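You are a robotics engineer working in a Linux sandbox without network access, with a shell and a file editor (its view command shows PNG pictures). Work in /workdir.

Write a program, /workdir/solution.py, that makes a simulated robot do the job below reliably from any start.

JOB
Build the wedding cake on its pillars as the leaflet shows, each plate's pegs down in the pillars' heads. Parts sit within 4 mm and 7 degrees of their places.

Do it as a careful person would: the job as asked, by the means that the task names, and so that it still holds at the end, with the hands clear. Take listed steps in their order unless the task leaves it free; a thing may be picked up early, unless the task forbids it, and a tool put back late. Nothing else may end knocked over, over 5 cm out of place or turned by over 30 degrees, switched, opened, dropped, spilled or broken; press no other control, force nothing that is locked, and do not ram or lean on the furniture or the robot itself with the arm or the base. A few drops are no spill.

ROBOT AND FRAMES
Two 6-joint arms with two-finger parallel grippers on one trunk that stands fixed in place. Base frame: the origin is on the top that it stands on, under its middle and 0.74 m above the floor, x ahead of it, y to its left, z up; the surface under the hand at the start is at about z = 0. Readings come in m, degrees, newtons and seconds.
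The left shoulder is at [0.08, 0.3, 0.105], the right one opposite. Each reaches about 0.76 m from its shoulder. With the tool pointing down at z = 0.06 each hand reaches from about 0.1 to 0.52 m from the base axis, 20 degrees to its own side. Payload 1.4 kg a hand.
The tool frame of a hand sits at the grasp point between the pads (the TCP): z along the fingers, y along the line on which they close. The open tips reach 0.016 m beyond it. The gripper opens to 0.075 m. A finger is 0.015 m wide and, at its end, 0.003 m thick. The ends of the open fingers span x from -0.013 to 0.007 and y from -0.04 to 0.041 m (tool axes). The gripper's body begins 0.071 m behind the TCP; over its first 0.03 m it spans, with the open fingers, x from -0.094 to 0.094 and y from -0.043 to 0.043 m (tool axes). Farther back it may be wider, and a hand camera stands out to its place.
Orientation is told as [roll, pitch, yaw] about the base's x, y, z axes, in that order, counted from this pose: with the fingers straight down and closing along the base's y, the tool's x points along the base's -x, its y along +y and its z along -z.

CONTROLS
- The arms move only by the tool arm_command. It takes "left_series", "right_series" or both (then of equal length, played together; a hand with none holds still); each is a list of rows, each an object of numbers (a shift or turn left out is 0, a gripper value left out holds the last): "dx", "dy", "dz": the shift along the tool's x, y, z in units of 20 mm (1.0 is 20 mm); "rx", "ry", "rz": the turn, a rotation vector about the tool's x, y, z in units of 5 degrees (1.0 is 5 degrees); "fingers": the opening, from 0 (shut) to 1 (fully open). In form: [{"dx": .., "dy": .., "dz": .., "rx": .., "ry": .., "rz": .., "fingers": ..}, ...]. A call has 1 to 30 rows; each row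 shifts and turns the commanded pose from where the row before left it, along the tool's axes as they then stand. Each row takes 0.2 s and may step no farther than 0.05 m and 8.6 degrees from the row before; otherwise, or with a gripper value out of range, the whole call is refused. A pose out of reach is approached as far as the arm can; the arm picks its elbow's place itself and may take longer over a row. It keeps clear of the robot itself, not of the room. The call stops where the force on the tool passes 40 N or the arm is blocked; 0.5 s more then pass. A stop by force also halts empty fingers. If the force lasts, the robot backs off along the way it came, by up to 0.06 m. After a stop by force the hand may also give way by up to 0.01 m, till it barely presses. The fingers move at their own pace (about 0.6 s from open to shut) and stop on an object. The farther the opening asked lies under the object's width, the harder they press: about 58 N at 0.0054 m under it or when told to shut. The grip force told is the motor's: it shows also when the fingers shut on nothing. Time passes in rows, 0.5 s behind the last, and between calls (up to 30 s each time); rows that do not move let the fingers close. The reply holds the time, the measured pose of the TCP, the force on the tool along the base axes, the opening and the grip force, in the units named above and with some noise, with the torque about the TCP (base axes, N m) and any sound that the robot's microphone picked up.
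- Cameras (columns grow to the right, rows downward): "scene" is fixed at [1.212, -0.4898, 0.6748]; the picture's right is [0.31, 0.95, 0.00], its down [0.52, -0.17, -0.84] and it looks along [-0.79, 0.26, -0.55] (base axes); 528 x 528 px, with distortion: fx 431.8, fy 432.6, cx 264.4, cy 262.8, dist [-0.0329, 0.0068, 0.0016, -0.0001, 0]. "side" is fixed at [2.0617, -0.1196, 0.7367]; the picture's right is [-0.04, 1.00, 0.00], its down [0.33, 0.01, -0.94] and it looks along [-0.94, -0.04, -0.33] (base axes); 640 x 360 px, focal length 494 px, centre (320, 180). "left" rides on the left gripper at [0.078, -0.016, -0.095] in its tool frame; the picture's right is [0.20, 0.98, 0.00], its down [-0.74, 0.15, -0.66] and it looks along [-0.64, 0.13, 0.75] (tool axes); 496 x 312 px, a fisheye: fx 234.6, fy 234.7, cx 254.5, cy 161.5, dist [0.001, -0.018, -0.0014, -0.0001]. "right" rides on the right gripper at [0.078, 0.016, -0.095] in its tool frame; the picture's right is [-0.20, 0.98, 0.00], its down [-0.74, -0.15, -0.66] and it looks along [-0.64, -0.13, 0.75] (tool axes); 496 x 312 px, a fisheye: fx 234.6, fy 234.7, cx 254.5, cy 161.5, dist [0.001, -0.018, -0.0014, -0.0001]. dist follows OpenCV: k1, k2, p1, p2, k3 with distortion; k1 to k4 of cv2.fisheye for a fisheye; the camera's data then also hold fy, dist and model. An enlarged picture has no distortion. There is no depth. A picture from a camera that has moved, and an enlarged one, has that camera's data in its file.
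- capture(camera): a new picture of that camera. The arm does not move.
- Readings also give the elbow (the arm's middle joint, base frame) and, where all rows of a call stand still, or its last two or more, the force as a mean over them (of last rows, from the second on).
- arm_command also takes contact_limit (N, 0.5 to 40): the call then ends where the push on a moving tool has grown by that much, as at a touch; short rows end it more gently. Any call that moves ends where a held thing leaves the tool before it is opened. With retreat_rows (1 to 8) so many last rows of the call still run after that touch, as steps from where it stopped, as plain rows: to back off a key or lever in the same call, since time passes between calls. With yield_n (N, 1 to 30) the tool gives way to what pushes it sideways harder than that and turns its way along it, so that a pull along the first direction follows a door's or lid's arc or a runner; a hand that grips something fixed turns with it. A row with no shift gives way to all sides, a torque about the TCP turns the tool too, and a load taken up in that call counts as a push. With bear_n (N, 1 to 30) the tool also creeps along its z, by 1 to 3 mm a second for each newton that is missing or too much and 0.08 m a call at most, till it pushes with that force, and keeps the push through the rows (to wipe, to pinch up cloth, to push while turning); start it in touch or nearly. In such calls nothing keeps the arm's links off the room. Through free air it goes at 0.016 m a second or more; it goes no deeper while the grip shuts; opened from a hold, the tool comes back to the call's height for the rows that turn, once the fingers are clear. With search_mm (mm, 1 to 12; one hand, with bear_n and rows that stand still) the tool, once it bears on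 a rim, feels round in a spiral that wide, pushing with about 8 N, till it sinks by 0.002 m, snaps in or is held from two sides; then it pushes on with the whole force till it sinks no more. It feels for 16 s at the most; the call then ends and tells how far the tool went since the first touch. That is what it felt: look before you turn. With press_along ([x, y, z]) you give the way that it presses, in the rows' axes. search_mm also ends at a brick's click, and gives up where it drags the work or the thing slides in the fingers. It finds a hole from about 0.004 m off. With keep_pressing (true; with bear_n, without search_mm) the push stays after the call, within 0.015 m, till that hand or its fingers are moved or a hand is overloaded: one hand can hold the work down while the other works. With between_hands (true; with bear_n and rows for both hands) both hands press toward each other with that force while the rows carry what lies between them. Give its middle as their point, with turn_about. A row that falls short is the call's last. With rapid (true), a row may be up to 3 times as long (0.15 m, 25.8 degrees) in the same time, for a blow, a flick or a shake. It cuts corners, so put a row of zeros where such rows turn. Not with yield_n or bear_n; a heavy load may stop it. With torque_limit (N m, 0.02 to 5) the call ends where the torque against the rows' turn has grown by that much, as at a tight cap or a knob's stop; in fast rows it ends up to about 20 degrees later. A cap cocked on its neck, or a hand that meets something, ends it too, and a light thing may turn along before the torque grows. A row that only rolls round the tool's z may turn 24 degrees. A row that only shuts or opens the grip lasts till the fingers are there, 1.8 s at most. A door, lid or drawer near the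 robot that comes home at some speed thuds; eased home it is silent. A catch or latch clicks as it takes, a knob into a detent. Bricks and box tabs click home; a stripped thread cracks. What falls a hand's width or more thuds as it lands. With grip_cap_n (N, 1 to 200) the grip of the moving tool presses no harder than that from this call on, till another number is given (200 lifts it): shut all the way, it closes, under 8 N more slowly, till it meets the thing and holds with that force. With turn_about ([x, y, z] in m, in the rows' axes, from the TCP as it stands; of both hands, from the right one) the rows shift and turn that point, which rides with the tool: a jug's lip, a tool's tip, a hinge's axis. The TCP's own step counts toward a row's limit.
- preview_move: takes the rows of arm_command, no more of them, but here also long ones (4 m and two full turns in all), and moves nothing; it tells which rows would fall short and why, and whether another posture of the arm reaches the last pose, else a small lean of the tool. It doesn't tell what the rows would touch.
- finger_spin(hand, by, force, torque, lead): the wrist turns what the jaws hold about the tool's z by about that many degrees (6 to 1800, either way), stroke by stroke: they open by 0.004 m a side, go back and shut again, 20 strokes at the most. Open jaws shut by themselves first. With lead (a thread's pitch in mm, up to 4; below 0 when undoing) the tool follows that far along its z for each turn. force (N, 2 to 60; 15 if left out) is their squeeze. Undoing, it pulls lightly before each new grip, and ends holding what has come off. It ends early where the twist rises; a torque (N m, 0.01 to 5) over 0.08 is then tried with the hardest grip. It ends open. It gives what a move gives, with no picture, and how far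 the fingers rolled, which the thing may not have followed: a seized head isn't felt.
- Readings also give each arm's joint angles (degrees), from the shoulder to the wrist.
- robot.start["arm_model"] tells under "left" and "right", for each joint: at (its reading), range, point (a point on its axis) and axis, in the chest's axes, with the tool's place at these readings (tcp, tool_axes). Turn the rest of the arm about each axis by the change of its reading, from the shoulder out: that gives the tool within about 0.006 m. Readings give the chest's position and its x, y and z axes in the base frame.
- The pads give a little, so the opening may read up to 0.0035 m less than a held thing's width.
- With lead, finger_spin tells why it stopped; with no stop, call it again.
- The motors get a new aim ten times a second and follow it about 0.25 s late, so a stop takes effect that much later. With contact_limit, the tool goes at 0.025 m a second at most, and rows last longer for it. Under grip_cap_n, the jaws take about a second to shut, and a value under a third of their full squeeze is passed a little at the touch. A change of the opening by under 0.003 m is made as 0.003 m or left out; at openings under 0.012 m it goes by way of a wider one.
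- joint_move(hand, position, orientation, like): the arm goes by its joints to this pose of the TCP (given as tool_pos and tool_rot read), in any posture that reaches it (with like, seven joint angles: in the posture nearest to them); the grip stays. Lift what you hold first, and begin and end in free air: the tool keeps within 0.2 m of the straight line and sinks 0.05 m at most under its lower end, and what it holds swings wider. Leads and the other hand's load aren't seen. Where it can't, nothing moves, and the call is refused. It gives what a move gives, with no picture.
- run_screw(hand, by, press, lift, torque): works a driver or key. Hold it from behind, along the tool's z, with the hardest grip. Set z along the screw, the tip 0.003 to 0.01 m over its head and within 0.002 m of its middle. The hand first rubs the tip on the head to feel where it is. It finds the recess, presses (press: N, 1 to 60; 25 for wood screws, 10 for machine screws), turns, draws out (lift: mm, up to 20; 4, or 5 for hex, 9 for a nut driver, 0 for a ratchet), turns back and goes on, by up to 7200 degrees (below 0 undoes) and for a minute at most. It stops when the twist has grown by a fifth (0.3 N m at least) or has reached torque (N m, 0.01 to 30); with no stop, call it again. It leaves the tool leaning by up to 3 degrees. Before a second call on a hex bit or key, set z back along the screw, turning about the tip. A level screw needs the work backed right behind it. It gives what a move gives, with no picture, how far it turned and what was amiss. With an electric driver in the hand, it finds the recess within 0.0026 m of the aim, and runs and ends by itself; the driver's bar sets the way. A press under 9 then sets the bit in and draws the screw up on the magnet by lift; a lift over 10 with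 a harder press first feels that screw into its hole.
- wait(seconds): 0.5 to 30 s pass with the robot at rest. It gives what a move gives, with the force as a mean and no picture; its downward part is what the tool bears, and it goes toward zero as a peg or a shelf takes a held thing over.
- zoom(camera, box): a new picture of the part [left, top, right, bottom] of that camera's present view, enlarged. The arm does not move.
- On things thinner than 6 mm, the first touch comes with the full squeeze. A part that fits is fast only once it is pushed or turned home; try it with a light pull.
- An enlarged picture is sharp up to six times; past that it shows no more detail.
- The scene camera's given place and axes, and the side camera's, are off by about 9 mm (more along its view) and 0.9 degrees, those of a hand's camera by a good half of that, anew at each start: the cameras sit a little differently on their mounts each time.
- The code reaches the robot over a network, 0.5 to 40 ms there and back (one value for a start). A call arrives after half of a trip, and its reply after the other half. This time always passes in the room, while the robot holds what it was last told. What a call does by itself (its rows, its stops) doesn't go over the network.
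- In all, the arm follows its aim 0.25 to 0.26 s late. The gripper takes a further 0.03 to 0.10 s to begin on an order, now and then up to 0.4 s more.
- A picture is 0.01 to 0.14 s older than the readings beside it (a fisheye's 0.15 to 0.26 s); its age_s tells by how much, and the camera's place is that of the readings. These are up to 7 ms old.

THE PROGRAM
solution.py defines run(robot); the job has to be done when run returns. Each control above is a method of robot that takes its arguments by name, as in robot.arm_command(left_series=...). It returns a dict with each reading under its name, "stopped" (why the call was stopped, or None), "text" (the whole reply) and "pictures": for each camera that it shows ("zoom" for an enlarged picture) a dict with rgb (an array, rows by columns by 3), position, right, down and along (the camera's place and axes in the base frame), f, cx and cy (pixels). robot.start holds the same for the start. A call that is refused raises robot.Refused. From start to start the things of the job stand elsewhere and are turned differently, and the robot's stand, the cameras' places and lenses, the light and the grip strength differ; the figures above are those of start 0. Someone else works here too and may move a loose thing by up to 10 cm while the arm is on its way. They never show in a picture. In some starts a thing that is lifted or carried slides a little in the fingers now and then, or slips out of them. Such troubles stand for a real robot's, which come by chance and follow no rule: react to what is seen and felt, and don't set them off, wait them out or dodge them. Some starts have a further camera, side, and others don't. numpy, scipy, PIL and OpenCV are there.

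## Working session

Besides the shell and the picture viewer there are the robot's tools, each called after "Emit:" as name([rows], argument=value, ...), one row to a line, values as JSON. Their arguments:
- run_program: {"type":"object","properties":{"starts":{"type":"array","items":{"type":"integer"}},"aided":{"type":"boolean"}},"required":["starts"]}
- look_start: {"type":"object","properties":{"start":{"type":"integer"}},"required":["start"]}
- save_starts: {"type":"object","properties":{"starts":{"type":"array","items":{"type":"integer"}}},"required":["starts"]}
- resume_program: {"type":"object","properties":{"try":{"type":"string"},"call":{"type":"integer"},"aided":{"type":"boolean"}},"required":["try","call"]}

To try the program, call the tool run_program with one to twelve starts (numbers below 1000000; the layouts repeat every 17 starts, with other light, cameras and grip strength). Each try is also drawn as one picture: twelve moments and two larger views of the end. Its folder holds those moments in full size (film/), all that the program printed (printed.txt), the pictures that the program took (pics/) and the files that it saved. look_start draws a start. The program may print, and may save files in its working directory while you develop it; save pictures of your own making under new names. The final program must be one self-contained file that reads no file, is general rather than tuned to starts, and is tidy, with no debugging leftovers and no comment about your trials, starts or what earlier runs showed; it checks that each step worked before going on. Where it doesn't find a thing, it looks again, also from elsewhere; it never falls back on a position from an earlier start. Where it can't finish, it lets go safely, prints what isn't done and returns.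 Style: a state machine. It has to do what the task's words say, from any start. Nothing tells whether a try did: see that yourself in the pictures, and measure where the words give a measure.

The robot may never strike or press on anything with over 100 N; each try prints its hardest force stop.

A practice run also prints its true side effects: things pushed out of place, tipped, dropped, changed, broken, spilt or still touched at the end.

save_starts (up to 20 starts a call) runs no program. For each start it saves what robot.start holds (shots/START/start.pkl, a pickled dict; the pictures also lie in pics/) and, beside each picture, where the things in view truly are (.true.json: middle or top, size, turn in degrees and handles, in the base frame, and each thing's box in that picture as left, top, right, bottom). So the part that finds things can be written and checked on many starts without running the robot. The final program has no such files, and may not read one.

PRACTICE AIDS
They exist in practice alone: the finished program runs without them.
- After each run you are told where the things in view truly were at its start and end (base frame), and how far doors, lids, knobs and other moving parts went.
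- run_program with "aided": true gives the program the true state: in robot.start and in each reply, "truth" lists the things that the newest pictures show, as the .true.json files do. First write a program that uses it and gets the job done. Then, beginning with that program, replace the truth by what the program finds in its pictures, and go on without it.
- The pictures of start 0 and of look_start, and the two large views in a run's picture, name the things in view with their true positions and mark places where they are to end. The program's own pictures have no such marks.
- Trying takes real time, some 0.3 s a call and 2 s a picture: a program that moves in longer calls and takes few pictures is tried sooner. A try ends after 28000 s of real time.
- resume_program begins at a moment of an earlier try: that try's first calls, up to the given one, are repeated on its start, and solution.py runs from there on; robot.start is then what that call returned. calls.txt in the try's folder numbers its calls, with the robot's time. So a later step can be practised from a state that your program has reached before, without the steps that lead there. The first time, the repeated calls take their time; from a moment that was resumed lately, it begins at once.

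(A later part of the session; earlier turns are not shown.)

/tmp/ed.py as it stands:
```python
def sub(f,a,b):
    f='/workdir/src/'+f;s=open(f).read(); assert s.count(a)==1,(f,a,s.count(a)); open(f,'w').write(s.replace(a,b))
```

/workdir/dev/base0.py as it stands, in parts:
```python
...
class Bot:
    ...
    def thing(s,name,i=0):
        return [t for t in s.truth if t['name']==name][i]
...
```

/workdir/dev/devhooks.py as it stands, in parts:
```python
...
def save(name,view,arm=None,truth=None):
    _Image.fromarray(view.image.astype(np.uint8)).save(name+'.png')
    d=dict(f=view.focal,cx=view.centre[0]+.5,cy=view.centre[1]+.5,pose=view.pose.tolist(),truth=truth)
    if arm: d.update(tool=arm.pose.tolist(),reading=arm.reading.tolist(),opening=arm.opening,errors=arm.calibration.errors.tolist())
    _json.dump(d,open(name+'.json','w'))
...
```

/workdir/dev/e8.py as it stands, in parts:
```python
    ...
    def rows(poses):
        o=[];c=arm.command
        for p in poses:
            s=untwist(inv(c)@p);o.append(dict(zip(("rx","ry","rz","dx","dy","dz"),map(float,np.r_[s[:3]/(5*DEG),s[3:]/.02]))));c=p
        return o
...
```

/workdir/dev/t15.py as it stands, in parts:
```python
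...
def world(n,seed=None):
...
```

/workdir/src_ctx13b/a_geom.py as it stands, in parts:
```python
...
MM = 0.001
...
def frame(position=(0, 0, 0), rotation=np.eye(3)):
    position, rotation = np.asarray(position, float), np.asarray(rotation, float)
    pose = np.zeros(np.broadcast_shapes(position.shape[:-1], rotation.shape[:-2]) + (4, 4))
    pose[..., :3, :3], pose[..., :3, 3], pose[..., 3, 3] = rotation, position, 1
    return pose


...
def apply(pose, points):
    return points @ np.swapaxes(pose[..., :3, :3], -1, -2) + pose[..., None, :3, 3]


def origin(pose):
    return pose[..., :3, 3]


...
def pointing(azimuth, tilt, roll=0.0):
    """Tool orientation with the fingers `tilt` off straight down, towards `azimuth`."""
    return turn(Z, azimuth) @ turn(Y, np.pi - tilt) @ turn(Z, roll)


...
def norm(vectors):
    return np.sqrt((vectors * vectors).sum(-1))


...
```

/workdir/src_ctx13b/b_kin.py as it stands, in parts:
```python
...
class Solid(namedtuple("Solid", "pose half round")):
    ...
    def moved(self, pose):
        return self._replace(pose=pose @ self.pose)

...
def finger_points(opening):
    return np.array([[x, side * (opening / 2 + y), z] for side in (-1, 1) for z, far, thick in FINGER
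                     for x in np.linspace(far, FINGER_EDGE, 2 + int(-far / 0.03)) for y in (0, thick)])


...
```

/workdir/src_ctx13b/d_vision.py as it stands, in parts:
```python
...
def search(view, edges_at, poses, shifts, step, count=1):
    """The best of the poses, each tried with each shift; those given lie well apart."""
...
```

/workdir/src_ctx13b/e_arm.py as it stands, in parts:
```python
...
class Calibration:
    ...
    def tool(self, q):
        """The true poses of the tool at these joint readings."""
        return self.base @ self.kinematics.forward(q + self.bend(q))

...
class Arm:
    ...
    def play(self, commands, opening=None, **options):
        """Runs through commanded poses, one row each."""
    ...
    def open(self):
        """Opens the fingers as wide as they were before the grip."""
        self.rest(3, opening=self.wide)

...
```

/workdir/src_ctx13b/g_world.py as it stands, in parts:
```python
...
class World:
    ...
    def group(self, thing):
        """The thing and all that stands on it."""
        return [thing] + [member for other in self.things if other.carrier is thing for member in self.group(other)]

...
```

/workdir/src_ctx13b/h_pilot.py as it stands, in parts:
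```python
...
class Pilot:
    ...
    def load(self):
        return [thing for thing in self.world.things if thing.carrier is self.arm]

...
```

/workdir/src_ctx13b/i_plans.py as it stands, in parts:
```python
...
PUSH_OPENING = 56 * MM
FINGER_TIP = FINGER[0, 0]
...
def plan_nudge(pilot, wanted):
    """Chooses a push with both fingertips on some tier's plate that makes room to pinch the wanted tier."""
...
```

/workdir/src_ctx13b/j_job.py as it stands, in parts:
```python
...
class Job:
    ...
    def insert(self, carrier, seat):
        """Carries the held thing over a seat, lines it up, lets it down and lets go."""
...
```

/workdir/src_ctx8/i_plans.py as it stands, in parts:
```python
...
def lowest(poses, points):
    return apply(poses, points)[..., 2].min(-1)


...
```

```bash
cd /workdir; cat > solution.py <<'E'
def run(robot):
    s=robot.start
    for k in ('time','right_tool_pos','right_tool_rot','right_force','right_torque','right_joint angles','stopped'): print(k,s.get(k))
    for c in ('right','scene'):
        robot.capture(camera=c)
    r=robot.wait(seconds=1.0)
    for k in ('time','right_tool_pos','right_tool_rot','right_force'): print(k,r.get(k))
E
```

```text
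(no output)
```

Emit:
resume_program(try="041_start1034", call=312, aided=true)

```text
start 1034: the program ran to its end; ended at 352 s after 3 calls; force stops 0; side effects: none; picture: runs/043_start1034/film.png
truly, at the start (base frame, m): bottom cake tier middle [0.374, -0.116, 0.036], turned 144.0 degrees; middle cake tier middle [0.616, -0.281, 0.034], turned 131.0 degrees; top cake tier middle [0.456, -0.402, 0.031], turned 123.0 degrees; tall cake pillar middle [0.265, 0.059, 0.048], turned -44.0 degrees; tall cake pillar middle [0.222, 0.1, 0.048], turned -44.0 degrees; tall cake pillar middle [0.178, 0.142, 0.048], turned -44.0 degrees; short cake pillar middle [0.307, 0.102, 0.04], turned -44.0 degrees; short cake pillar middle [0.263, 0.144, 0.04], turned -44.0 degrees; short cake pillar middle [0.22, 0.185, 0.04], turned -44.0 degrees; rose posy middle [0.185, 0.021, 0.04], turned -27.0 degrees; heart topper middle [0.105, 0.061, 0.048], turned 153.0 degrees; pillar block middle [0.242, 0.122, 0.016], turned 136.0 degrees; leaflet middle [0.297, -0.611, 0.133], turned 131.0 degrees; trimmings block middle [0.145, 0.041, 0.016], turned 153.0 degrees
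truly, at the end (base frame, m): bottom cake tier middle [0.374, -0.116, 0.036], turned 144.0 degrees; middle cake tier middle [0.616, -0.281, 0.034], turned 131.0 degrees; top cake tier middle [0.456, -0.402, 0.031], turned 123.0 degrees; tall cake pillar middle [0.428, -0.122, 0.089], turned -78.0 degrees; tall cake pillar middle [0.341, -0.161, 0.089], turned -88.0 degrees; tall cake pillar middle [0.352, -0.065, 0.089], turned -80.0 degrees; short cake pillar middle [0.307, 0.102, 0.04], turned -44.0 degrees; short cake pillar middle [0.263, 0.144, 0.04], turned -44.0 degrees; short cake pillar middle [0.22, 0.185, 0.04], turned -44.0 degrees; rose posy middle [0.374, -0.116, 0.081], turned -16.0 degrees; heart topper middle [0.105, 0.061, 0.048], turned 154.0 degrees; leaflet middle [0.297, -0.611, 0.133], turned 131.0 degrees; pillar block middle [0.242, 0.122, 0.016], turned 136.0 degrees
time 350.6
right_tool_pos [0.3883, -0.3846, 0.0107]
right_tool_rot [-0.7, -28.2, -13.6]
right_force [-15.2, 7.8, 23.6]
right_torque [-0.66, 0.11, -0.38]
right_joint angles [-14.2, 5.5, 0.0, 127.9, 18.5, 90.4, -0.5]
stopped None
time 352.2
right_tool_pos [0.3883, -0.3846, 0.0107]
right_tool_rot [-0.7, -28.1, -13.6]
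right_force [-13.8, 7.4, 24.3]
```

```bash
cd /workdir; cp final_v4.py.txt solution.py; ls runs/043*/pics | tail; python3 - <<'E'
from PIL import Image
import glob
a=Image.open(glob.glob('/workdir/runs/043*/pics/*_right.png')[0]).convert('RGB');b=Image.open(glob.glob('/workdir/runs/043*/pics/*_scene.png')[0]).convert('RGB')
a=a.resize((a.width*2,a.height*2),Image.LANCZOS);W,H=b.size
b=b.crop((int(W*.25),int(H*.35),int(W*.62),int(H*.8)));b=b.resize((int(b.width*624/b.height),624),Image.LANCZOS)
M=Image.new('RGB',(a.width+b.width,624));M.paste(a,(0,0));M.paste(b,(a.width,0));M.save('/tmp/h.png')
E
```

```text
350_right.json
350_right.png
351_scene.json
351_scene.png
```

View /tmp/h.png

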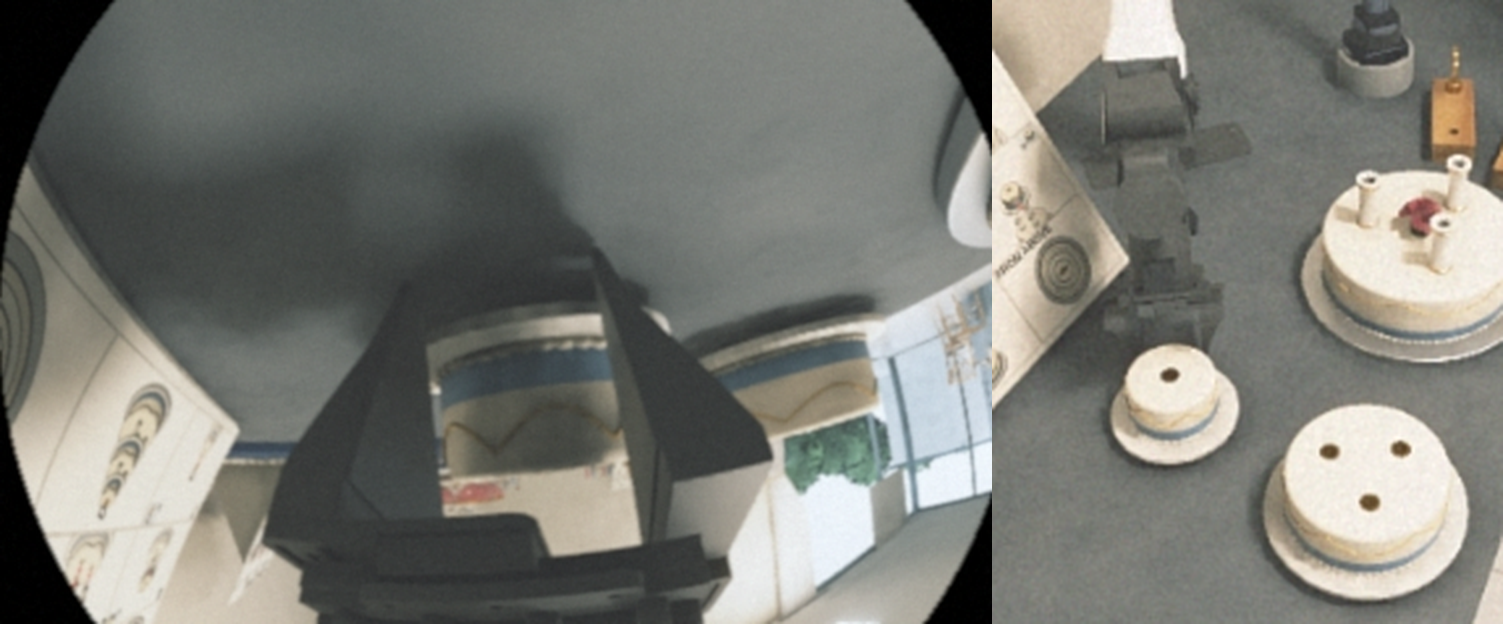

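```bash
cd /workdir; sed -n 1,22p src/b_kin.py; grep -n "^MIDDLE\|^TOP\|^BOTTOM" -A2 src/c_things.py; grep -n "PUSH_OPENING" src/*.py | head -3; sed -n '/^def pointing/,/^def /p' src/a_geom.py; sed -n '/^def plan_nudge/,/^def /p' src/i_plans.py; sed -n '/    def rate/,/    def /p' src/h_pilot.py; python3 - <<'E'
import sys;sys.path.insert(0,'/workdir')
from solution import *
for tilt in (20,35,50):
    T=frame([0,0,6*MM])@pointing(0,np.radians(tilt))@frame(-FINGER_TIP*Z)
    print(tilt,'tcp',origin(T).round(4),'x axis',T[:3,0].round(2))
    for x in (-13,-7,-3,0,3,7): print('   x',x,(apply(T,np.array([[x*MM,0,FINGER_TIP]]))[0]*1e3).round(1))
E
```

```text
# ---------------------------------------------------------------- solids

class Solid(namedtuple("Solid", "pose half round")):
    """A box, or a cylinder along z, about the origin of its pose."""

    def moved(self, pose):
        return self._replace(pose=pose @ self.pose)

    def grown(self, by):
        return self._replace(half=self.half + by)

    def local(self, points):
        return (points - origin(self.pose)) @ self.pose[:3, :3]

    def distance(self, points):
        local = self.local(points)
        beyond = np.abs(local) - self.half
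        side = norm(local[..., :2]) - self.half[0] if self.round else outside(beyond[..., 0], beyond[..., 1])
        return outside(side, beyond[..., 2])

    def hides(self, points, eye):
214:BOTTOM = Tier("bottom tier", 100 * MM, 72 * MM, 28.4 * MM, 122 * MM, 0.0, 10 * MM,
215-              np.r_[55 * THIRDS + 72 * Z, [72 * Z]] * MM, np.zeros((0, 3)))
216:MIDDLE = Tier("middle tier", 68 * MM, 67 * MM, 33.4 * MM, 86 * MM, 11 * MM, 17 * MM,
217-              (34 * THIRDS + 67 * Z) * MM, 55 * MM * THIRDS)
218:TOP = Tier("top tier", 40 * MM, 62 * MM, 33.6 * MM, 58 * MM, 11 * MM, 17 * MM,
219-           np.array([62 * MM * Z]), 34 * MM * THIRDS)
220-TALL, SHORT, POSY, HEART = Pillar("tall pillar", 56 * MM), Pillar("short pillar", 40 * MM), Posy(), Heart()
src/i_plans.py:11:PUSH_OPENING = 56 * MM
src/i_plans.py:157:        tips = frame([-np.sqrt(thing.kind.plate ** 2 - (PUSH_OPENING / 2) ** 2), 0, 6 * MM])
src/i_plans.py:160:        costs = pilot.rate(np.stack([raised(before, 0.09), before, tools, backed(tools, -distance)], 1), PUSH_OPENING,
def pointing(azimuth, tilt, roll=0.0):
    """Tool orientation with the fingers `tilt` off straight down, towards `azimuth`."""
    return turn(Z, azimuth) @ turn(Y, np.pi - tilt) @ turn(Z, roll)


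def raised(pose, height):
def plan_nudge(pilot, wanted):
    """Chooses a push with both fingertips on some tier's plate that makes room to pinch the wanted tier."""
    world, plans = pilot.world, [Nudge(np.inf, None, None, 0)]
    loose = [tier for tier in world.tiers[1:] if tier.carrier is None]
    distances, headings = (0.04, 0.07, 0.1, 0.13, 0.16), np.arange(-120, 121, 15) * DEG
    for distance, thing, heading in itertools.product(distances, loose, headings):
        start, rims = thing.pose, thing.kind.body[1].rims()
        others = [World.MAST, pilot.arm.kinematics.turret] + world.solids([thing])
        way = frame(np.linspace(0, 1, 5)[:, None] * distance * radial(heading)) @ start
        room = clearance(apply(way, rims), 0, others)
        if (min(plan.cost for plan in plans) < 5 + 30 * distance or room.min() < min(room[0] - 2 * MM, 15 * MM)
                or not world.on_table(apply(way[-1], 0.75 * rims))):
            continue
        tips = frame([-np.sqrt(thing.kind.plate ** 2 - (PUSH_OPENING / 2) ** 2), 0, 6 * MM])
        tools = standing(origin(start), heading) @ tips @ pointing(0, np.radians([20, 35, 50])) @ frame(-FINGER_TIP * Z)
        before = backed(tools, 25 * MM)
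        costs = pilot.rate(np.stack([raised(before, 0.09), before, tools, backed(tools, -distance)], 1), PUSH_OPENING,
                           without=[thing], room=12 * MM)
        if np.isfinite(costs.min()):
            thing.put(way[-1])
            cost = costs.min() + plan_pinch(pilot, wanted).cost + 10 * distance
            thing.put(start)
            plans.append(Nudge(cost, thing, tools[costs.argmin()], distance))
    return min(plans, key=lambda plan: plan.cost)


def rim_grips(pilot, step, tier):
    def rate(self, paths, opening, work=(), without=(), room=20 * MM):
        """The cost of each row of tool poses; the fingers may come close to the things in `work`."""
        q = self.arm.calibration.joints(paths)
        slack = self.arm.kinematics.slack(q).min(-1)
        costs, ok = np.full(slack.shape, np.inf), slack > 3 * DEG
        if ok.any():
            q, slack = q[ok], slack[ok]
            body = clearance(*self.arm.calibration.spheres(q), [World.TABLE] + self.obstacles(without))
            fingers = clearance(apply(paths[ok], finger_points(opening)), 0, self.obstacles([*work, *without]))
            gap = np.minimum(body, 2 * fingers).min(-1)
            wrist = norm(q[:, 0, 4:] - [np.pi / 2, 0])
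            stretch = np.maximum(1 - (q[..., 2].min(-1) - Kinematics.STRETCHED) / (17 * DEG), 0)
            cost = np.maximum(room / np.maximum(gap, 1e-4), 1) ** 1.5 + np.maximum(15 * DEG / slack, 1) / 2
            cost += 0.3 * wrist + 3 * stretch ** 2
            costs[ok] = np.where(gap > 3 * MM, cost + self.whim * self.chance.random(len(cost)), np.inf)
        return costs

    def waypoints(self, start, goal):
20 tcp [-0.0055  0.      0.021 ] x axis [-0.94  0.   -0.34]
   x -13 [12.2  0.  10.4]
   x -7 [6.6 0.  8.4]
   x -3 [2.8 0.  7. ]
   x 0 [0. 0. 6.]
   x 3 [-2.8  0.   5. ]
   x 7 [-6.6  0.   3.6]
35 tcp [-0.0092  0.      0.0191] x axis [-0.82  0.   -0.57]
   x -13 [10.6  0.  13.5]
   x -7 [ 5.7  0.  10. ]
   x -3 [2.5 0.  7.7]
   x 0 [0. 0. 6.]
   x 3 [-2.5  0.   4.3]
   x 7 [-5.7  0.   2. ]
50 tcp [-0.0123  0.      0.0163] x axis [-0.64  0.   -0.77]
   x -13 [ 8.4  0.  16. ]
   x -7 [ 4.5  0.  11.4]
   x -3 [1.9 0.  8.3]
   x 0 [0. 0. 6.]
   x 3 [-1.9  0.   3.7]
   x 7 [-4.5  0.   0.6]
```

```bash
cd /workdir; python3 - <<'E'
import glob,re,collections
import numpy as np
pat=re.compile(r'play(\d+).*?(left|right) t ([\d.]+) p \[(.*?)\] read-cmd \[(.*?)\] \[(.*?)\] F \[(.*?)\]')
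for f in sorted(glob.glob('runs/*/log.txt')):
    if int(f.split('/')[1][:3])<17 or '1017' in f: continue
    st='';rows=[];plan='';moved=[]
    def flush():
        if rows:
            zmin=min(r[0] for r in rows);low=[r for r in rows if r[0]<zmin+3]
            print(f.split('/')[1],plan,'z',zmin,'maxFz',max(r[1] for r in low),'max dz',max(r[2] for r in low),'moved',moved[-1:] )
    for l in open(f,errors='ignore'):
        if 'NUDGEPLAN' in l:
            m=re.search(r"\('(\w+) tier', ([\d.]+), .*lean ([\d.]+)",l)
            if m: plan=(m.group(1),m.group(2),round(180-float(m.group(3))))
        if l.startswith('=='):
            if st=='nudge': flush()
            st=l.split()[1];rows=[];moved=[]
        m=pat.search(l)
        if m and st=='nudge':
            rows.append((float(m.group(4).split()[2]),float(m.group(7).split(',')[2]),float(m.group(5).split()[2])))
        m=re.search(r'truth moved \w+ cake tier \(array\(\[(.*?)\]\).*-> \[(.*?)\]',l)
        if m and st=='nudge':
            a=np.array(m.group(1).split(','),float);b=np.array(m.group(2).split(),float)
            if not moved: first=a
            moved.append(int(np.linalg.norm(b-first)*1e3))
E
```

```text
017_start17  z 20.4 maxFz 2.1 max dz 3.9 moved [134]
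017_start18  z 20.9 maxFz 1.0 max dz 1.2 moved [108]
017_start19  z 20.7 maxFz 1.4 max dz 2.3 moved [106]
017_start20  z 20.3 maxFz 2.0 max dz -0.1 moved [134]
017_start21  z 20.0 maxFz 1.0 max dz -1.2 moved [46]
017_start21  z 19.8 maxFz 0.6 max dz -0.8 moved [44]
017_start22  z 18.8 maxFz 0.5 max dz 2.6 moved [75]
017_start23  z 111.3 maxFz -3.0 max dz 0.3 moved [64]
017_start24  z 20.7 maxFz 0.8 max dz -0.6 moved [105]
017_start26  z 20.6 maxFz 1.0 max dz -0.2 moved [106]
017_start27  z 20.7 maxFz 0.6 max dz 2.1 moved [46]
017_start28  z 19.2 maxFz 1.5 max dz 1.4 moved [46]
018_start34  z 19.7 maxFz 1.0 max dz 1.4 moved [136]
018_start35  z 21.5 maxFz 0.4 max dz 2.0 moved [136]
018_start37  z 20.2 maxFz 0.4 max dz 0.2 moved [137]
018_start39  z 19.7 maxFz 2.3 max dz 2.8 moved [74]
018_start40  z 21.7 maxFz 1.0 max dz -1.7 moved [76]
018_start41  z 19.5 maxFz 0.8 max dz 1.1 moved [106]
018_start42  z 20.7 maxFz 1.8 max dz 2.1 moved [46]
018_start43  z 20.0 maxFz 2.3 max dz 2.4 moved [106]
019_start46  z 20.5 maxFz 0.3 max dz 0.6 moved []
019_start47  z 21.3 maxFz 2.2 max dz 2.0 moved []
019_start48  z 109.2 maxFz 2.6 max dz -1.9 moved []
019_start49  z 20.8 maxFz 0.7 max dz -1.4 moved []
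019_start49  z 19.3 maxFz 0.4 max dz 0.2 moved []
019_start51  z 20.2 maxFz 1.1 max dz 1.4 moved []
019_start52  z 19.4 maxFz 2.3 max dz -0.3 moved []
019_start53  z 19.6 maxFz 1.7 max dz 0.2 moved []
019_start54  z 19.2 maxFz 0.7 max dz 1.7 moved []
019_start55  z 21.6 maxFz 1.4 max dz 0.2 moved []
019_start56  z 20.1 maxFz 1.8 max dz -1.7 moved []
019_start57  z 20.3 maxFz 1.4 max dz -0.2 moved []
021_start46  z 20.9 maxFz 1.1 max dz 0.9 moved [106]
021_start58  z 19.3 maxFz 3.1 max dz -0.5 moved [104]
021_start59  z 20.6 maxFz 0.9 max dz 1.0 moved [46]
021_start59  z 107.8 maxFz 1.2 max dz -0.2 moved []
021_start59  z 109.4 maxFz 2.0 max dz 0.1 moved []
021_start59  z 110.5 maxFz 1.5 max dz -0.5 moved []
021_start60  z 20.0 maxFz 1.5 max dz 1.5 moved [107]
021_start61  z 19.9 maxFz 0.9 max dz 0.0 moved [47]
021_start62  z 19.2 maxFz 0.8 max dz 0.7 moved [45]
021_start64  z 113.0 maxFz 1.8 max dz 2.0 moved [62]
022_start59  z 20.5 maxFz 2.2 max dz 0.1 moved [47]
022_start64  z 19.1 maxFz 1.6 max dz 1.3 moved [135]
022_start72  z 17.5 maxFz 0.9 max dz 2.7 moved [47]
022_start77  z 19.4 maxFz 0.6 max dz 1.3 moved [106]
022_start78  z 19.9 maxFz 0.4 max dz 3.2 moved [45]
022_start79  z 20.5 maxFz 0.1 max dz 5.3 moved [46]
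023_start70  z 20.4 maxFz 1.4 max dz -2.2 moved [106]
023_start77  z 19.2 maxFz 0.7 max dz 1.1 moved [106]
023_start79  z 20.2 maxFz 0.3 max dz 2.3 moved [44]
025_start1000  z 20.9 maxFz 1.4 max dz 0.3 moved [75]
026_start88  z 18.7 maxFz 1.1 max dz 1.3 moved [136]
026_start89  z 19.1 maxFz 1.2 max dz 2.8 moved [47]
026_start97  z 21.2 maxFz 0.2 max dz 0.0 moved [104]
```

```bash
cd /workdir; sed -n 197,215p solution.py; sed -n '/^def finger_edges/,/^# ---/p' solution.py; sed -n '/^def pinch_opening/,/^def lifting/p' solution.py; grep -h "NUDGEPLAN" runs/0*/log.txt | cut -c1-140 | head -20; sed -n '/^def finger_points/,/^class/p' solution.py | head -30
```

```text
# ---------------------------------------------------------------- the arms' geometry

FINGER = np.array([  # along the tool's z: the far edge in x and the thickness; the near edge is straight
    [16, -6, 3], [8, -12, 4.5], [-2, -20, 6], [-12, -28, 8], [-21, -35, 12], [-30, -42, 16], [-45, -60, 22],
    [-58, -95, 24], [-71, -95, 24]]) * MM
FINGER_EDGE = 7 * MM
FULL_OPENING = 75 * MM
RAIL = slab(np.array([-95, -43, -92]) * MM, np.array([7, 43, -71]) * MM)


def finger_points(opening):
    return np.array([[x, side * (opening / 2 + y), z] for side in (-1, 1) for z, far, thick in FINGER
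                     for x in np.linspace(far, FINGER_EDGE, 2 + int(-far / 0.03)) for y in (0, thick)])


def finger_solids(opening):
    return [slab([far, side * opening / 2, front], [FINGER_EDGE, side * (opening / 2 + thick), back])
            for side in (-1, 1) for front, (back, far, thick) in zip(FINGER[:, 0], FINGER[1:])]

def finger_edges(opening):
    """The outline of the fingers' ends as the hand's camera sees it, in the tool's frame."""
    def shape(eye):
        sketch = Sketch(eye)
        for side in (-1, 1):
            strokes = [((7, 3.2, 14), (7, 6.7, -6), Y, 16), ((7, 8.7, -14), (7, 17.5, -35), Y, 16),
                       ((6.9, 1, 16), (6.9, 2, 16), Z, 3)]
            if opening / 2 - side * eye[1] > 8 * MM:
                strokes += [((4, 0.15, 16), (-4, 0.15, 16), -Y, 6), ((-7.4, 0.15, 13), (-25.5, 0.15, -10), -Y, 16)]
            for start, end, normal, count in strokes:
                ends = (np.array([start, end]) * MM + opening / 2 * Y) * [1, side, 1]
                sketch.line(*ends, normal * [1, side, 1], count, LIGHTER)
        return sketch.edges()
    return shape


# ---------------------------------------------------------------- the kinds of things
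def pinch_opening(slope):
    """With the lower fingertip on the table, the upper one just clears the plate."""
    return (MIDDLE.deck + 1.5 * MM) / np.cos(slope) - FINGER[0, 2]


def pinch_grip(tier, slope, side, skew):
    """The tool's pose with one fingertip on the table under a tier's plate and the other at the cake.
    The fingers point past the tier's middle by `skew`, with their straight edges towards it."""
    turned, opening = pointing(0, np.pi / 2 - slope, side * np.pi / 2), pinch_opening(slope)
    up = np.sign(turned[2, 1])
    upper, lower = apply(turned, np.array([[FINGER_EDGE * (skew > 0), up * opening / 2, FINGER_TIP],
                                           [0, -up * (opening / 2 + FINGER[0, 2]), FINGER_TIP]]))
    return frame((-tier.radius * radial(side * skew) - upper) * [1, 1, 0] - lower * Z) @ turned


def lifting(tool, ahead, rise, shares):
    NUDGEPLAN inf None
    NUDGEPLAN inf None
    NUDGEPLAN inf None
    NUDGEPLAN inf None
    NUDGEPLAN inf None
    NUDGEPLAN inf None
    NUDGEPLAN inf None
    NUDGEPLAN inf None
    NUDGEPLAN inf None
    NUDGEPLAN inf None
    NUDGEPLAN inf None
    NUDGEPLAN 6.8 ('middle tier', 0.01, '[ 507.  -279.4   21. ] yaw -165.0 lean 160.00', array([ 0.9659,  0.2588, -0.    ]))
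def finger_points(opening):
    return np.array([[x, side * (opening / 2 + y), z] for side in (-1, 1) for z, far, thick in FINGER
                     for x in np.linspace(far, FINGER_EDGE, 2 + int(-far / 0.03)) for y in (0, thick)])


def finger_solids(opening):
    return [slab([far, side * opening / 2, front], [FINGER_EDGE, side * (opening / 2 + thick), back])
            for side in (-1, 1) for front, (back, far, thick) in zip(FINGER[:, 0], FINGER[1:])]


class Kinematics:
```

```bash
cd /workdir; python3 - <<'E'
import glob,re,collections
import numpy as np
pat=re.compile(r'play(\d+).*?(left|right) t ([\d.]+) p \[(.*?)\] read-cmd \[(.*?)\] \[(.*?)\] F \[(.*?)\]')
k=0
for f in sorted(glob.glob('runs/*/log.txt')):
    if int(f.split('/')[1][:3])<21 or '1017' in f: continue
    st='';rows=[];tz=None
    for l in open(f,errors='ignore'):
        if l.startswith('=='):
            if st=='nudge' and rows and min(r[1] for r in rows)<30: print(f.split('/')[1],'tier z',tz,' '.join(f'{r[0]}:{r[1]:.1f}({r[2]:+.1f})' for r in rows if r[1]<36))
            st=l.split()[1];rows=[]
        m=pat.search(l)
        if m and st=='nudge': rows.append((int(m.group(1)),float(m.group(4).split()[2]),float(m.group(5).split()[2])))
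        m=re.search(r'_nudge_\w+_tier_right s=.*?\[(.*?)\] yaw',l)
        if m: tz=m.group(1).split()[2]
E
python3 - <<'E'
import json,glob,numpy as np
# camera tilt at the low sighting before each push, tidy runs
for d in sorted(glob.glob('/workdir/runs/041_*')):
  zs=[l.split() for l in open(d+'/calls.txt') if 'zoom' in l];fs=sorted(glob.glob(d+'/pics/*_zoom.json'))
  print(d[-4:],[(z[0],round(j['position'][2],3)) for z,j in ((z,json.load(open(f))) for z,f in zip(zs,fs)) if j['position'][2]<0.1])
E
```

```text
021_start46 tier z 0.6 3:34.3(+0.9) 1:33.8(+1.0) 1:26.5(+0.9) 1:26.0(+0.3) 1:27.2(+0.9) 1:26.2(+0.3) 2:21.5(+0.2) 9:22.1(+0.4) 1:22.1(+0.9) 7:21.2(+0.7) 1:21.3(+0.3) 1:21.6(+0.2) 3:20.9(-0.4)
021_start58 tier z 0.1 3:34.3(-0.8) 1:32.5(-1.6) 1:25.9(-1.9) 1:24.9(-3.1) 1:26.4(-2.6) 1:26.0(-2.7) 2:22.4(-1.4) 1:20.4(-2.3) 9:20.9(-2.5) 1:21.1(-2.6) 7:22.9(-1.0) 1:21.8(-0.5) 1:20.7(-0.9) 1:19.3(-2.7) 3:20.2(-3.5)
021_start59 tier z 0.7 3:33.6(+1.3) 1:32.9(+0.5) 1:26.9(+0.6) 2:20.7(-0.4) 1:21.9(-0.3) 5:21.7(-0.1) 1:22.0(+0.2) 3:22.6(+1.0) 1:21.3(+0.5) 1:20.6(-0.7) 1:22.8(+0.5) 3:21.4(+0.0)
021_start60 tier z 0.5 3:32.9(+1.2) 1:32.9(+0.6) 1:27.3(+1.4) 1:26.7(+1.5) 2:20.0(-0.1) 1:21.7(+0.3) 9:22.5(+1.5) 1:21.6(+1.4) 7:20.8(+0.5) 1:22.3(+1.4) 1:21.7(+1.5) 3:20.4(+0.3)
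021_start61 tier z 0.8 3:34.1(-0.6) 1:26.9(-0.5) 1:26.4(-0.9) 1:27.1(-0.6) 1:27.1(-0.3) 2:21.5(-0.6) 1:21.5(-0.9) 5:22.5(-0.3) 1:22.3(+0.0) 3:21.4(-0.5) 3:19.9(-2.3)
021_start62 tier z 0. 3:35.1(+1.4) 1:33.0(+1.1) 1:26.2(+1.1) 2:19.8(-0.1) 1:21.4(+0.4) 5:20.4(-0.4) 1:20.8(-0.6) 3:21.3(-0.4) 1:21.4(-0.0) 1:21.6(+0.5) 1:21.3(+0.7) 3:19.2(-0.9)
022_start59 tier z 1.2 3:35.7(+0.8) 1:34.1(+0.6) 1:27.2(+0.6) 1:26.7(+0.0) 1:26.8(-0.4) 2:21.8(-0.8) 1:22.1(-0.8) 5:22.7(-0.1) 1:22.4(+0.1) 3:21.9(-0.2) 1:21.9(-0.5) 3:20.5(-2.2)
022_start64 tier z -0.4 3:34.0(+0.6) 1:32.6(+0.4) 1:25.0(-0.2) 1:24.9(-1.0) 1:25.4(-1.1) 2:20.9(-0.9) 1:20.8(-0.7) 11:22.5(+0.6) 1:21.5(+1.3) 9:19.1(-0.3) 1:20.6(-0.1) 3:19.3(-1.5)
022_start72 tier z -2.3 3:31.9(+1.3) 1:30.8(+1.3) 1:23.7(+1.2) 1:23.8(+1.3) 1:24.0(+1.6) 2:18.7(+1.6) 1:19.7(+2.6) 5:18.7(+2.6) 1:18.8(+2.7) 3:18.1(+1.9) 1:18.7(+2.0) 1:18.9(+2.2) 1:17.5(+0.9) 3:19.6(+1.8)
022_start77 tier z -0. 3:33.7(+0.3) 1:32.1(-0.7) 1:27.0(+0.3) 1:25.5(-0.3) 1:25.3(-1.0) 1:25.9(-1.0) 2:21.9(-0.2) 1:20.5(-0.8) 9:22.4(+0.4) 1:22.0(+1.3) 7:19.7(-0.3) 1:19.4(-1.8) 1:23.1(+0.5) 1:20.0(-0.8) 3:20.1(-1.5)
022_start78 tier z -0.5 3:31.9(+2.3) 1:31.9(+1.7) 1:27.5(+3.7) 1:24.9(+2.8) 1:24.9(+2.2) 1:24.9(+1.6) 2:21.0(+2.0) 1:20.2(+1.5) 5:21.1(+1.9) 1:21.4(+2.7) 3:21.1(+3.2) 1:19.9(+2.5) 1:20.1(+2.1) 1:20.3(+1.9) 3:20.0(+1.4)
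022_start79 tier z 0.4 3:35.4(+5.6) 1:33.3(+5.3) 1:26.8(+5.7) 1:26.3(+5.6) 2:20.5(+4.8) 1:21.1(+4.6) 5:22.1(+5.3) 1:21.4(+5.2) 3:20.9(+4.6) 1:21.2(+4.5) 1:20.5(+3.6) 1:21.9(+4.1) 3:20.9(+3.6)
023_start70 tier z 0.4 3:33.9(-1.6) 1:32.8(-2.2) 1:26.4(-2.2) 2:21.2(-2.4) 1:21.5(-2.3) 9:21.6(-2.5) 1:21.7(-2.2) 7:21.5(-2.4) 1:21.4(-2.4) 1:20.8(-3.0) 1:20.4(-3.9) 3:21.6(-3.5)
023_start77 tier z 0.1 3:34.1(+1.3) 1:31.9(-0.0) 1:27.6(+1.5) 1:26.1(+1.3) 1:25.6(+0.7) 2:21.1(+0.7) 9:21.9(+1.1) 1:21.3(+1.1) 7:20.9(+0.7) 1:21.0(+0.5) 3:19.2(-1.3)
023_start79 tier z -0.1 3:35.1(+2.3) 1:32.6(+1.8) 1:26.8(+2.6) 1:25.8(+2.3) 2:20.2(+1.7) 1:20.9(+1.9) 5:21.4(+2.2) 1:21.1(+2.3) 3:20.5(+1.8) 1:20.7(+1.5) 1:20.6(+1.2) 1:20.8(+1.0) 3:20.5(+0.6)
025_start1000 tier z 1. 3:33.6(-0.9) 1:27.1(-0.8) 1:26.1(-1.8) 1:26.9(-1.8) 2:22.7(-1.0) 1:21.9(-1.2) 7:21.3(-2.2) 1:21.3(-2.8) 5:25.4(+0.6) 1:22.1(+0.3) 3:20.9(-0.7)
026_start88 tier z -0.9 3:32.2(+0.5) 1:24.8(+0.2) 2:19.8(-0.2) 1:19.3(-0.9) 11:20.6(-0.6) 1:20.2(-0.5) 9:21.4(+0.5) 1:20.5(+0.8) 1:20.5(+1.1) 1:20.3(+1.3) 3:18.7(+0.1)
026_start89 tier z -1. 3:33.6(+1.9) 1:31.9(+1.6) 1:26.0(+2.7) 1:24.3(+1.9) 1:24.3(+1.2) 1:24.4(+0.7) 2:20.6(+1.3) 5:19.8(+1.3) 1:19.6(+0.9) 3:21.8(+2.6) 1:20.5(+2.8) 1:19.3(+2.0) 1:19.3(+1.4) 3:19.1(+0.5)
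026_start97 tier z 1.3 3:35.2(-0.1) 1:34.2(-0.4) 1:28.1(+0.4) 1:27.5(+0.5) 2:21.3(-0.6) 1:22.1(-0.7) 9:22.4(-0.9) 1:22.2(-1.1) 7:23.3(-0.4) 1:22.9(+0.0) 3:21.2(-0.9)
1033 [('415', 0.097), ('416', 0.097), ('688', 0.1)]
1034 [('307', 0.081), ('332', 0.08), ('598', 0.08), ('686', 0.095)]
1035 [('567', 0.085), ('600', 0.07)]
1036 [('581', 0.09), ('674', 0.095)]
1037 [('599', 0.076), ('691', 0.091)]
1038 [('330', 0.099), ('556', 0.08), ('639', 0.091)]
1039 [('619', 0.082), ('704', 0.095)]
1040 [('592', 0.085), ('677', 0.097)]
1041 [('626', 0.074), ('711', 0.091)]
1042 [('307', 0.077), ('664', 0.097)]
1043 [('696', 0.097)]
1044 [('309', 0.079), ('660', 0.076)]
```

```bash
cd /workdir; python3 - <<'E'
exec(open('/tmp/ed.py').read())
sub('i_plans.py','''(PUSH_OPENING / 2) ** 2), 0, 6 * MM])''','''(PUSH_OPENING / 2) ** 2), 0, PUSH_HEIGHT])''')
sub('i_plans.py','''PUSH_OPENING = 56 * MM
''','''PUSH_OPENING, PUSH_HEIGHT = 56 * MM, 10 * MM        # the fingertips meet a plate's rim and keep off the table
''')
E
cat src/[a-z]_*.py > solution.py; python3 -m py_compile solution.py && echo ok; awk 'length>120' solution.py | wc -l; diff final_v4.py.txt solution.py; sed -n '/^LONGEST_TURN/,+3p;/^PUSH_OPENING/p' solution.py; cp solution.py final_v5.py.txt; cd dev; cat > t42.py <<'E'
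from t15 import *
for n in (14,15,3):
    J=world(n);p=J.giver;t=J.world.tiers[1]
    r=plan_nudge(p,t);print(n,round(r.cost,1),r.thing and (r.thing.kind.name,r.distance,np.degrees(np.arccos(-r.tool[2,2])).round(),lowest(r.tool,finger_points(PUSH_OPENING)).round(4)))
E
timeout 400 python3 t42.py; cd ..; cmp solution.py final_v5.py.txt
```

```text
ok
0
1468c1468
< PUSH_OPENING = 56 * MM
---
> PUSH_OPENING, PUSH_HEIGHT = 56 * MM, 10 * MM        # the fingertips meet a plate's rim and keep off the table
1614c1614
<         tips = frame([-np.sqrt(thing.kind.plate ** 2 - (PUSH_OPENING / 2) ** 2), 0, 6 * MM])
---
>         tips = frame([-np.sqrt(thing.kind.plate ** 2 - (PUSH_OPENING / 2) ** 2), 0, PUSH_HEIGHT])
PUSH_OPENING, PUSH_HEIGHT = 56 * MM, 10 * MM        # the fingertips meet a plate's rim and keep off the table
LONGEST_TURN = 28 * DEG     # how far the closing fingers can turn the heart in its socket
SLOPES = {25 * DEG: 0, 30 * DEG: 0.5, 35 * DEG: 4.5}    # a flat and skew pinch gets the most of a plate
SKEWS = {45 * DEG: 0, 25 * DEG: 0.6, 0: 1.2}

14 7.8 ('top tier', 0.07, np.float64(20.0), np.float64(0.0076))
15 8.6 ('top tier', 0.13, np.float64(20.0), np.float64(0.0076))
3 8.0 ('top tier', 0.13, np.float64(20.0), np.float64(0.0076))
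```

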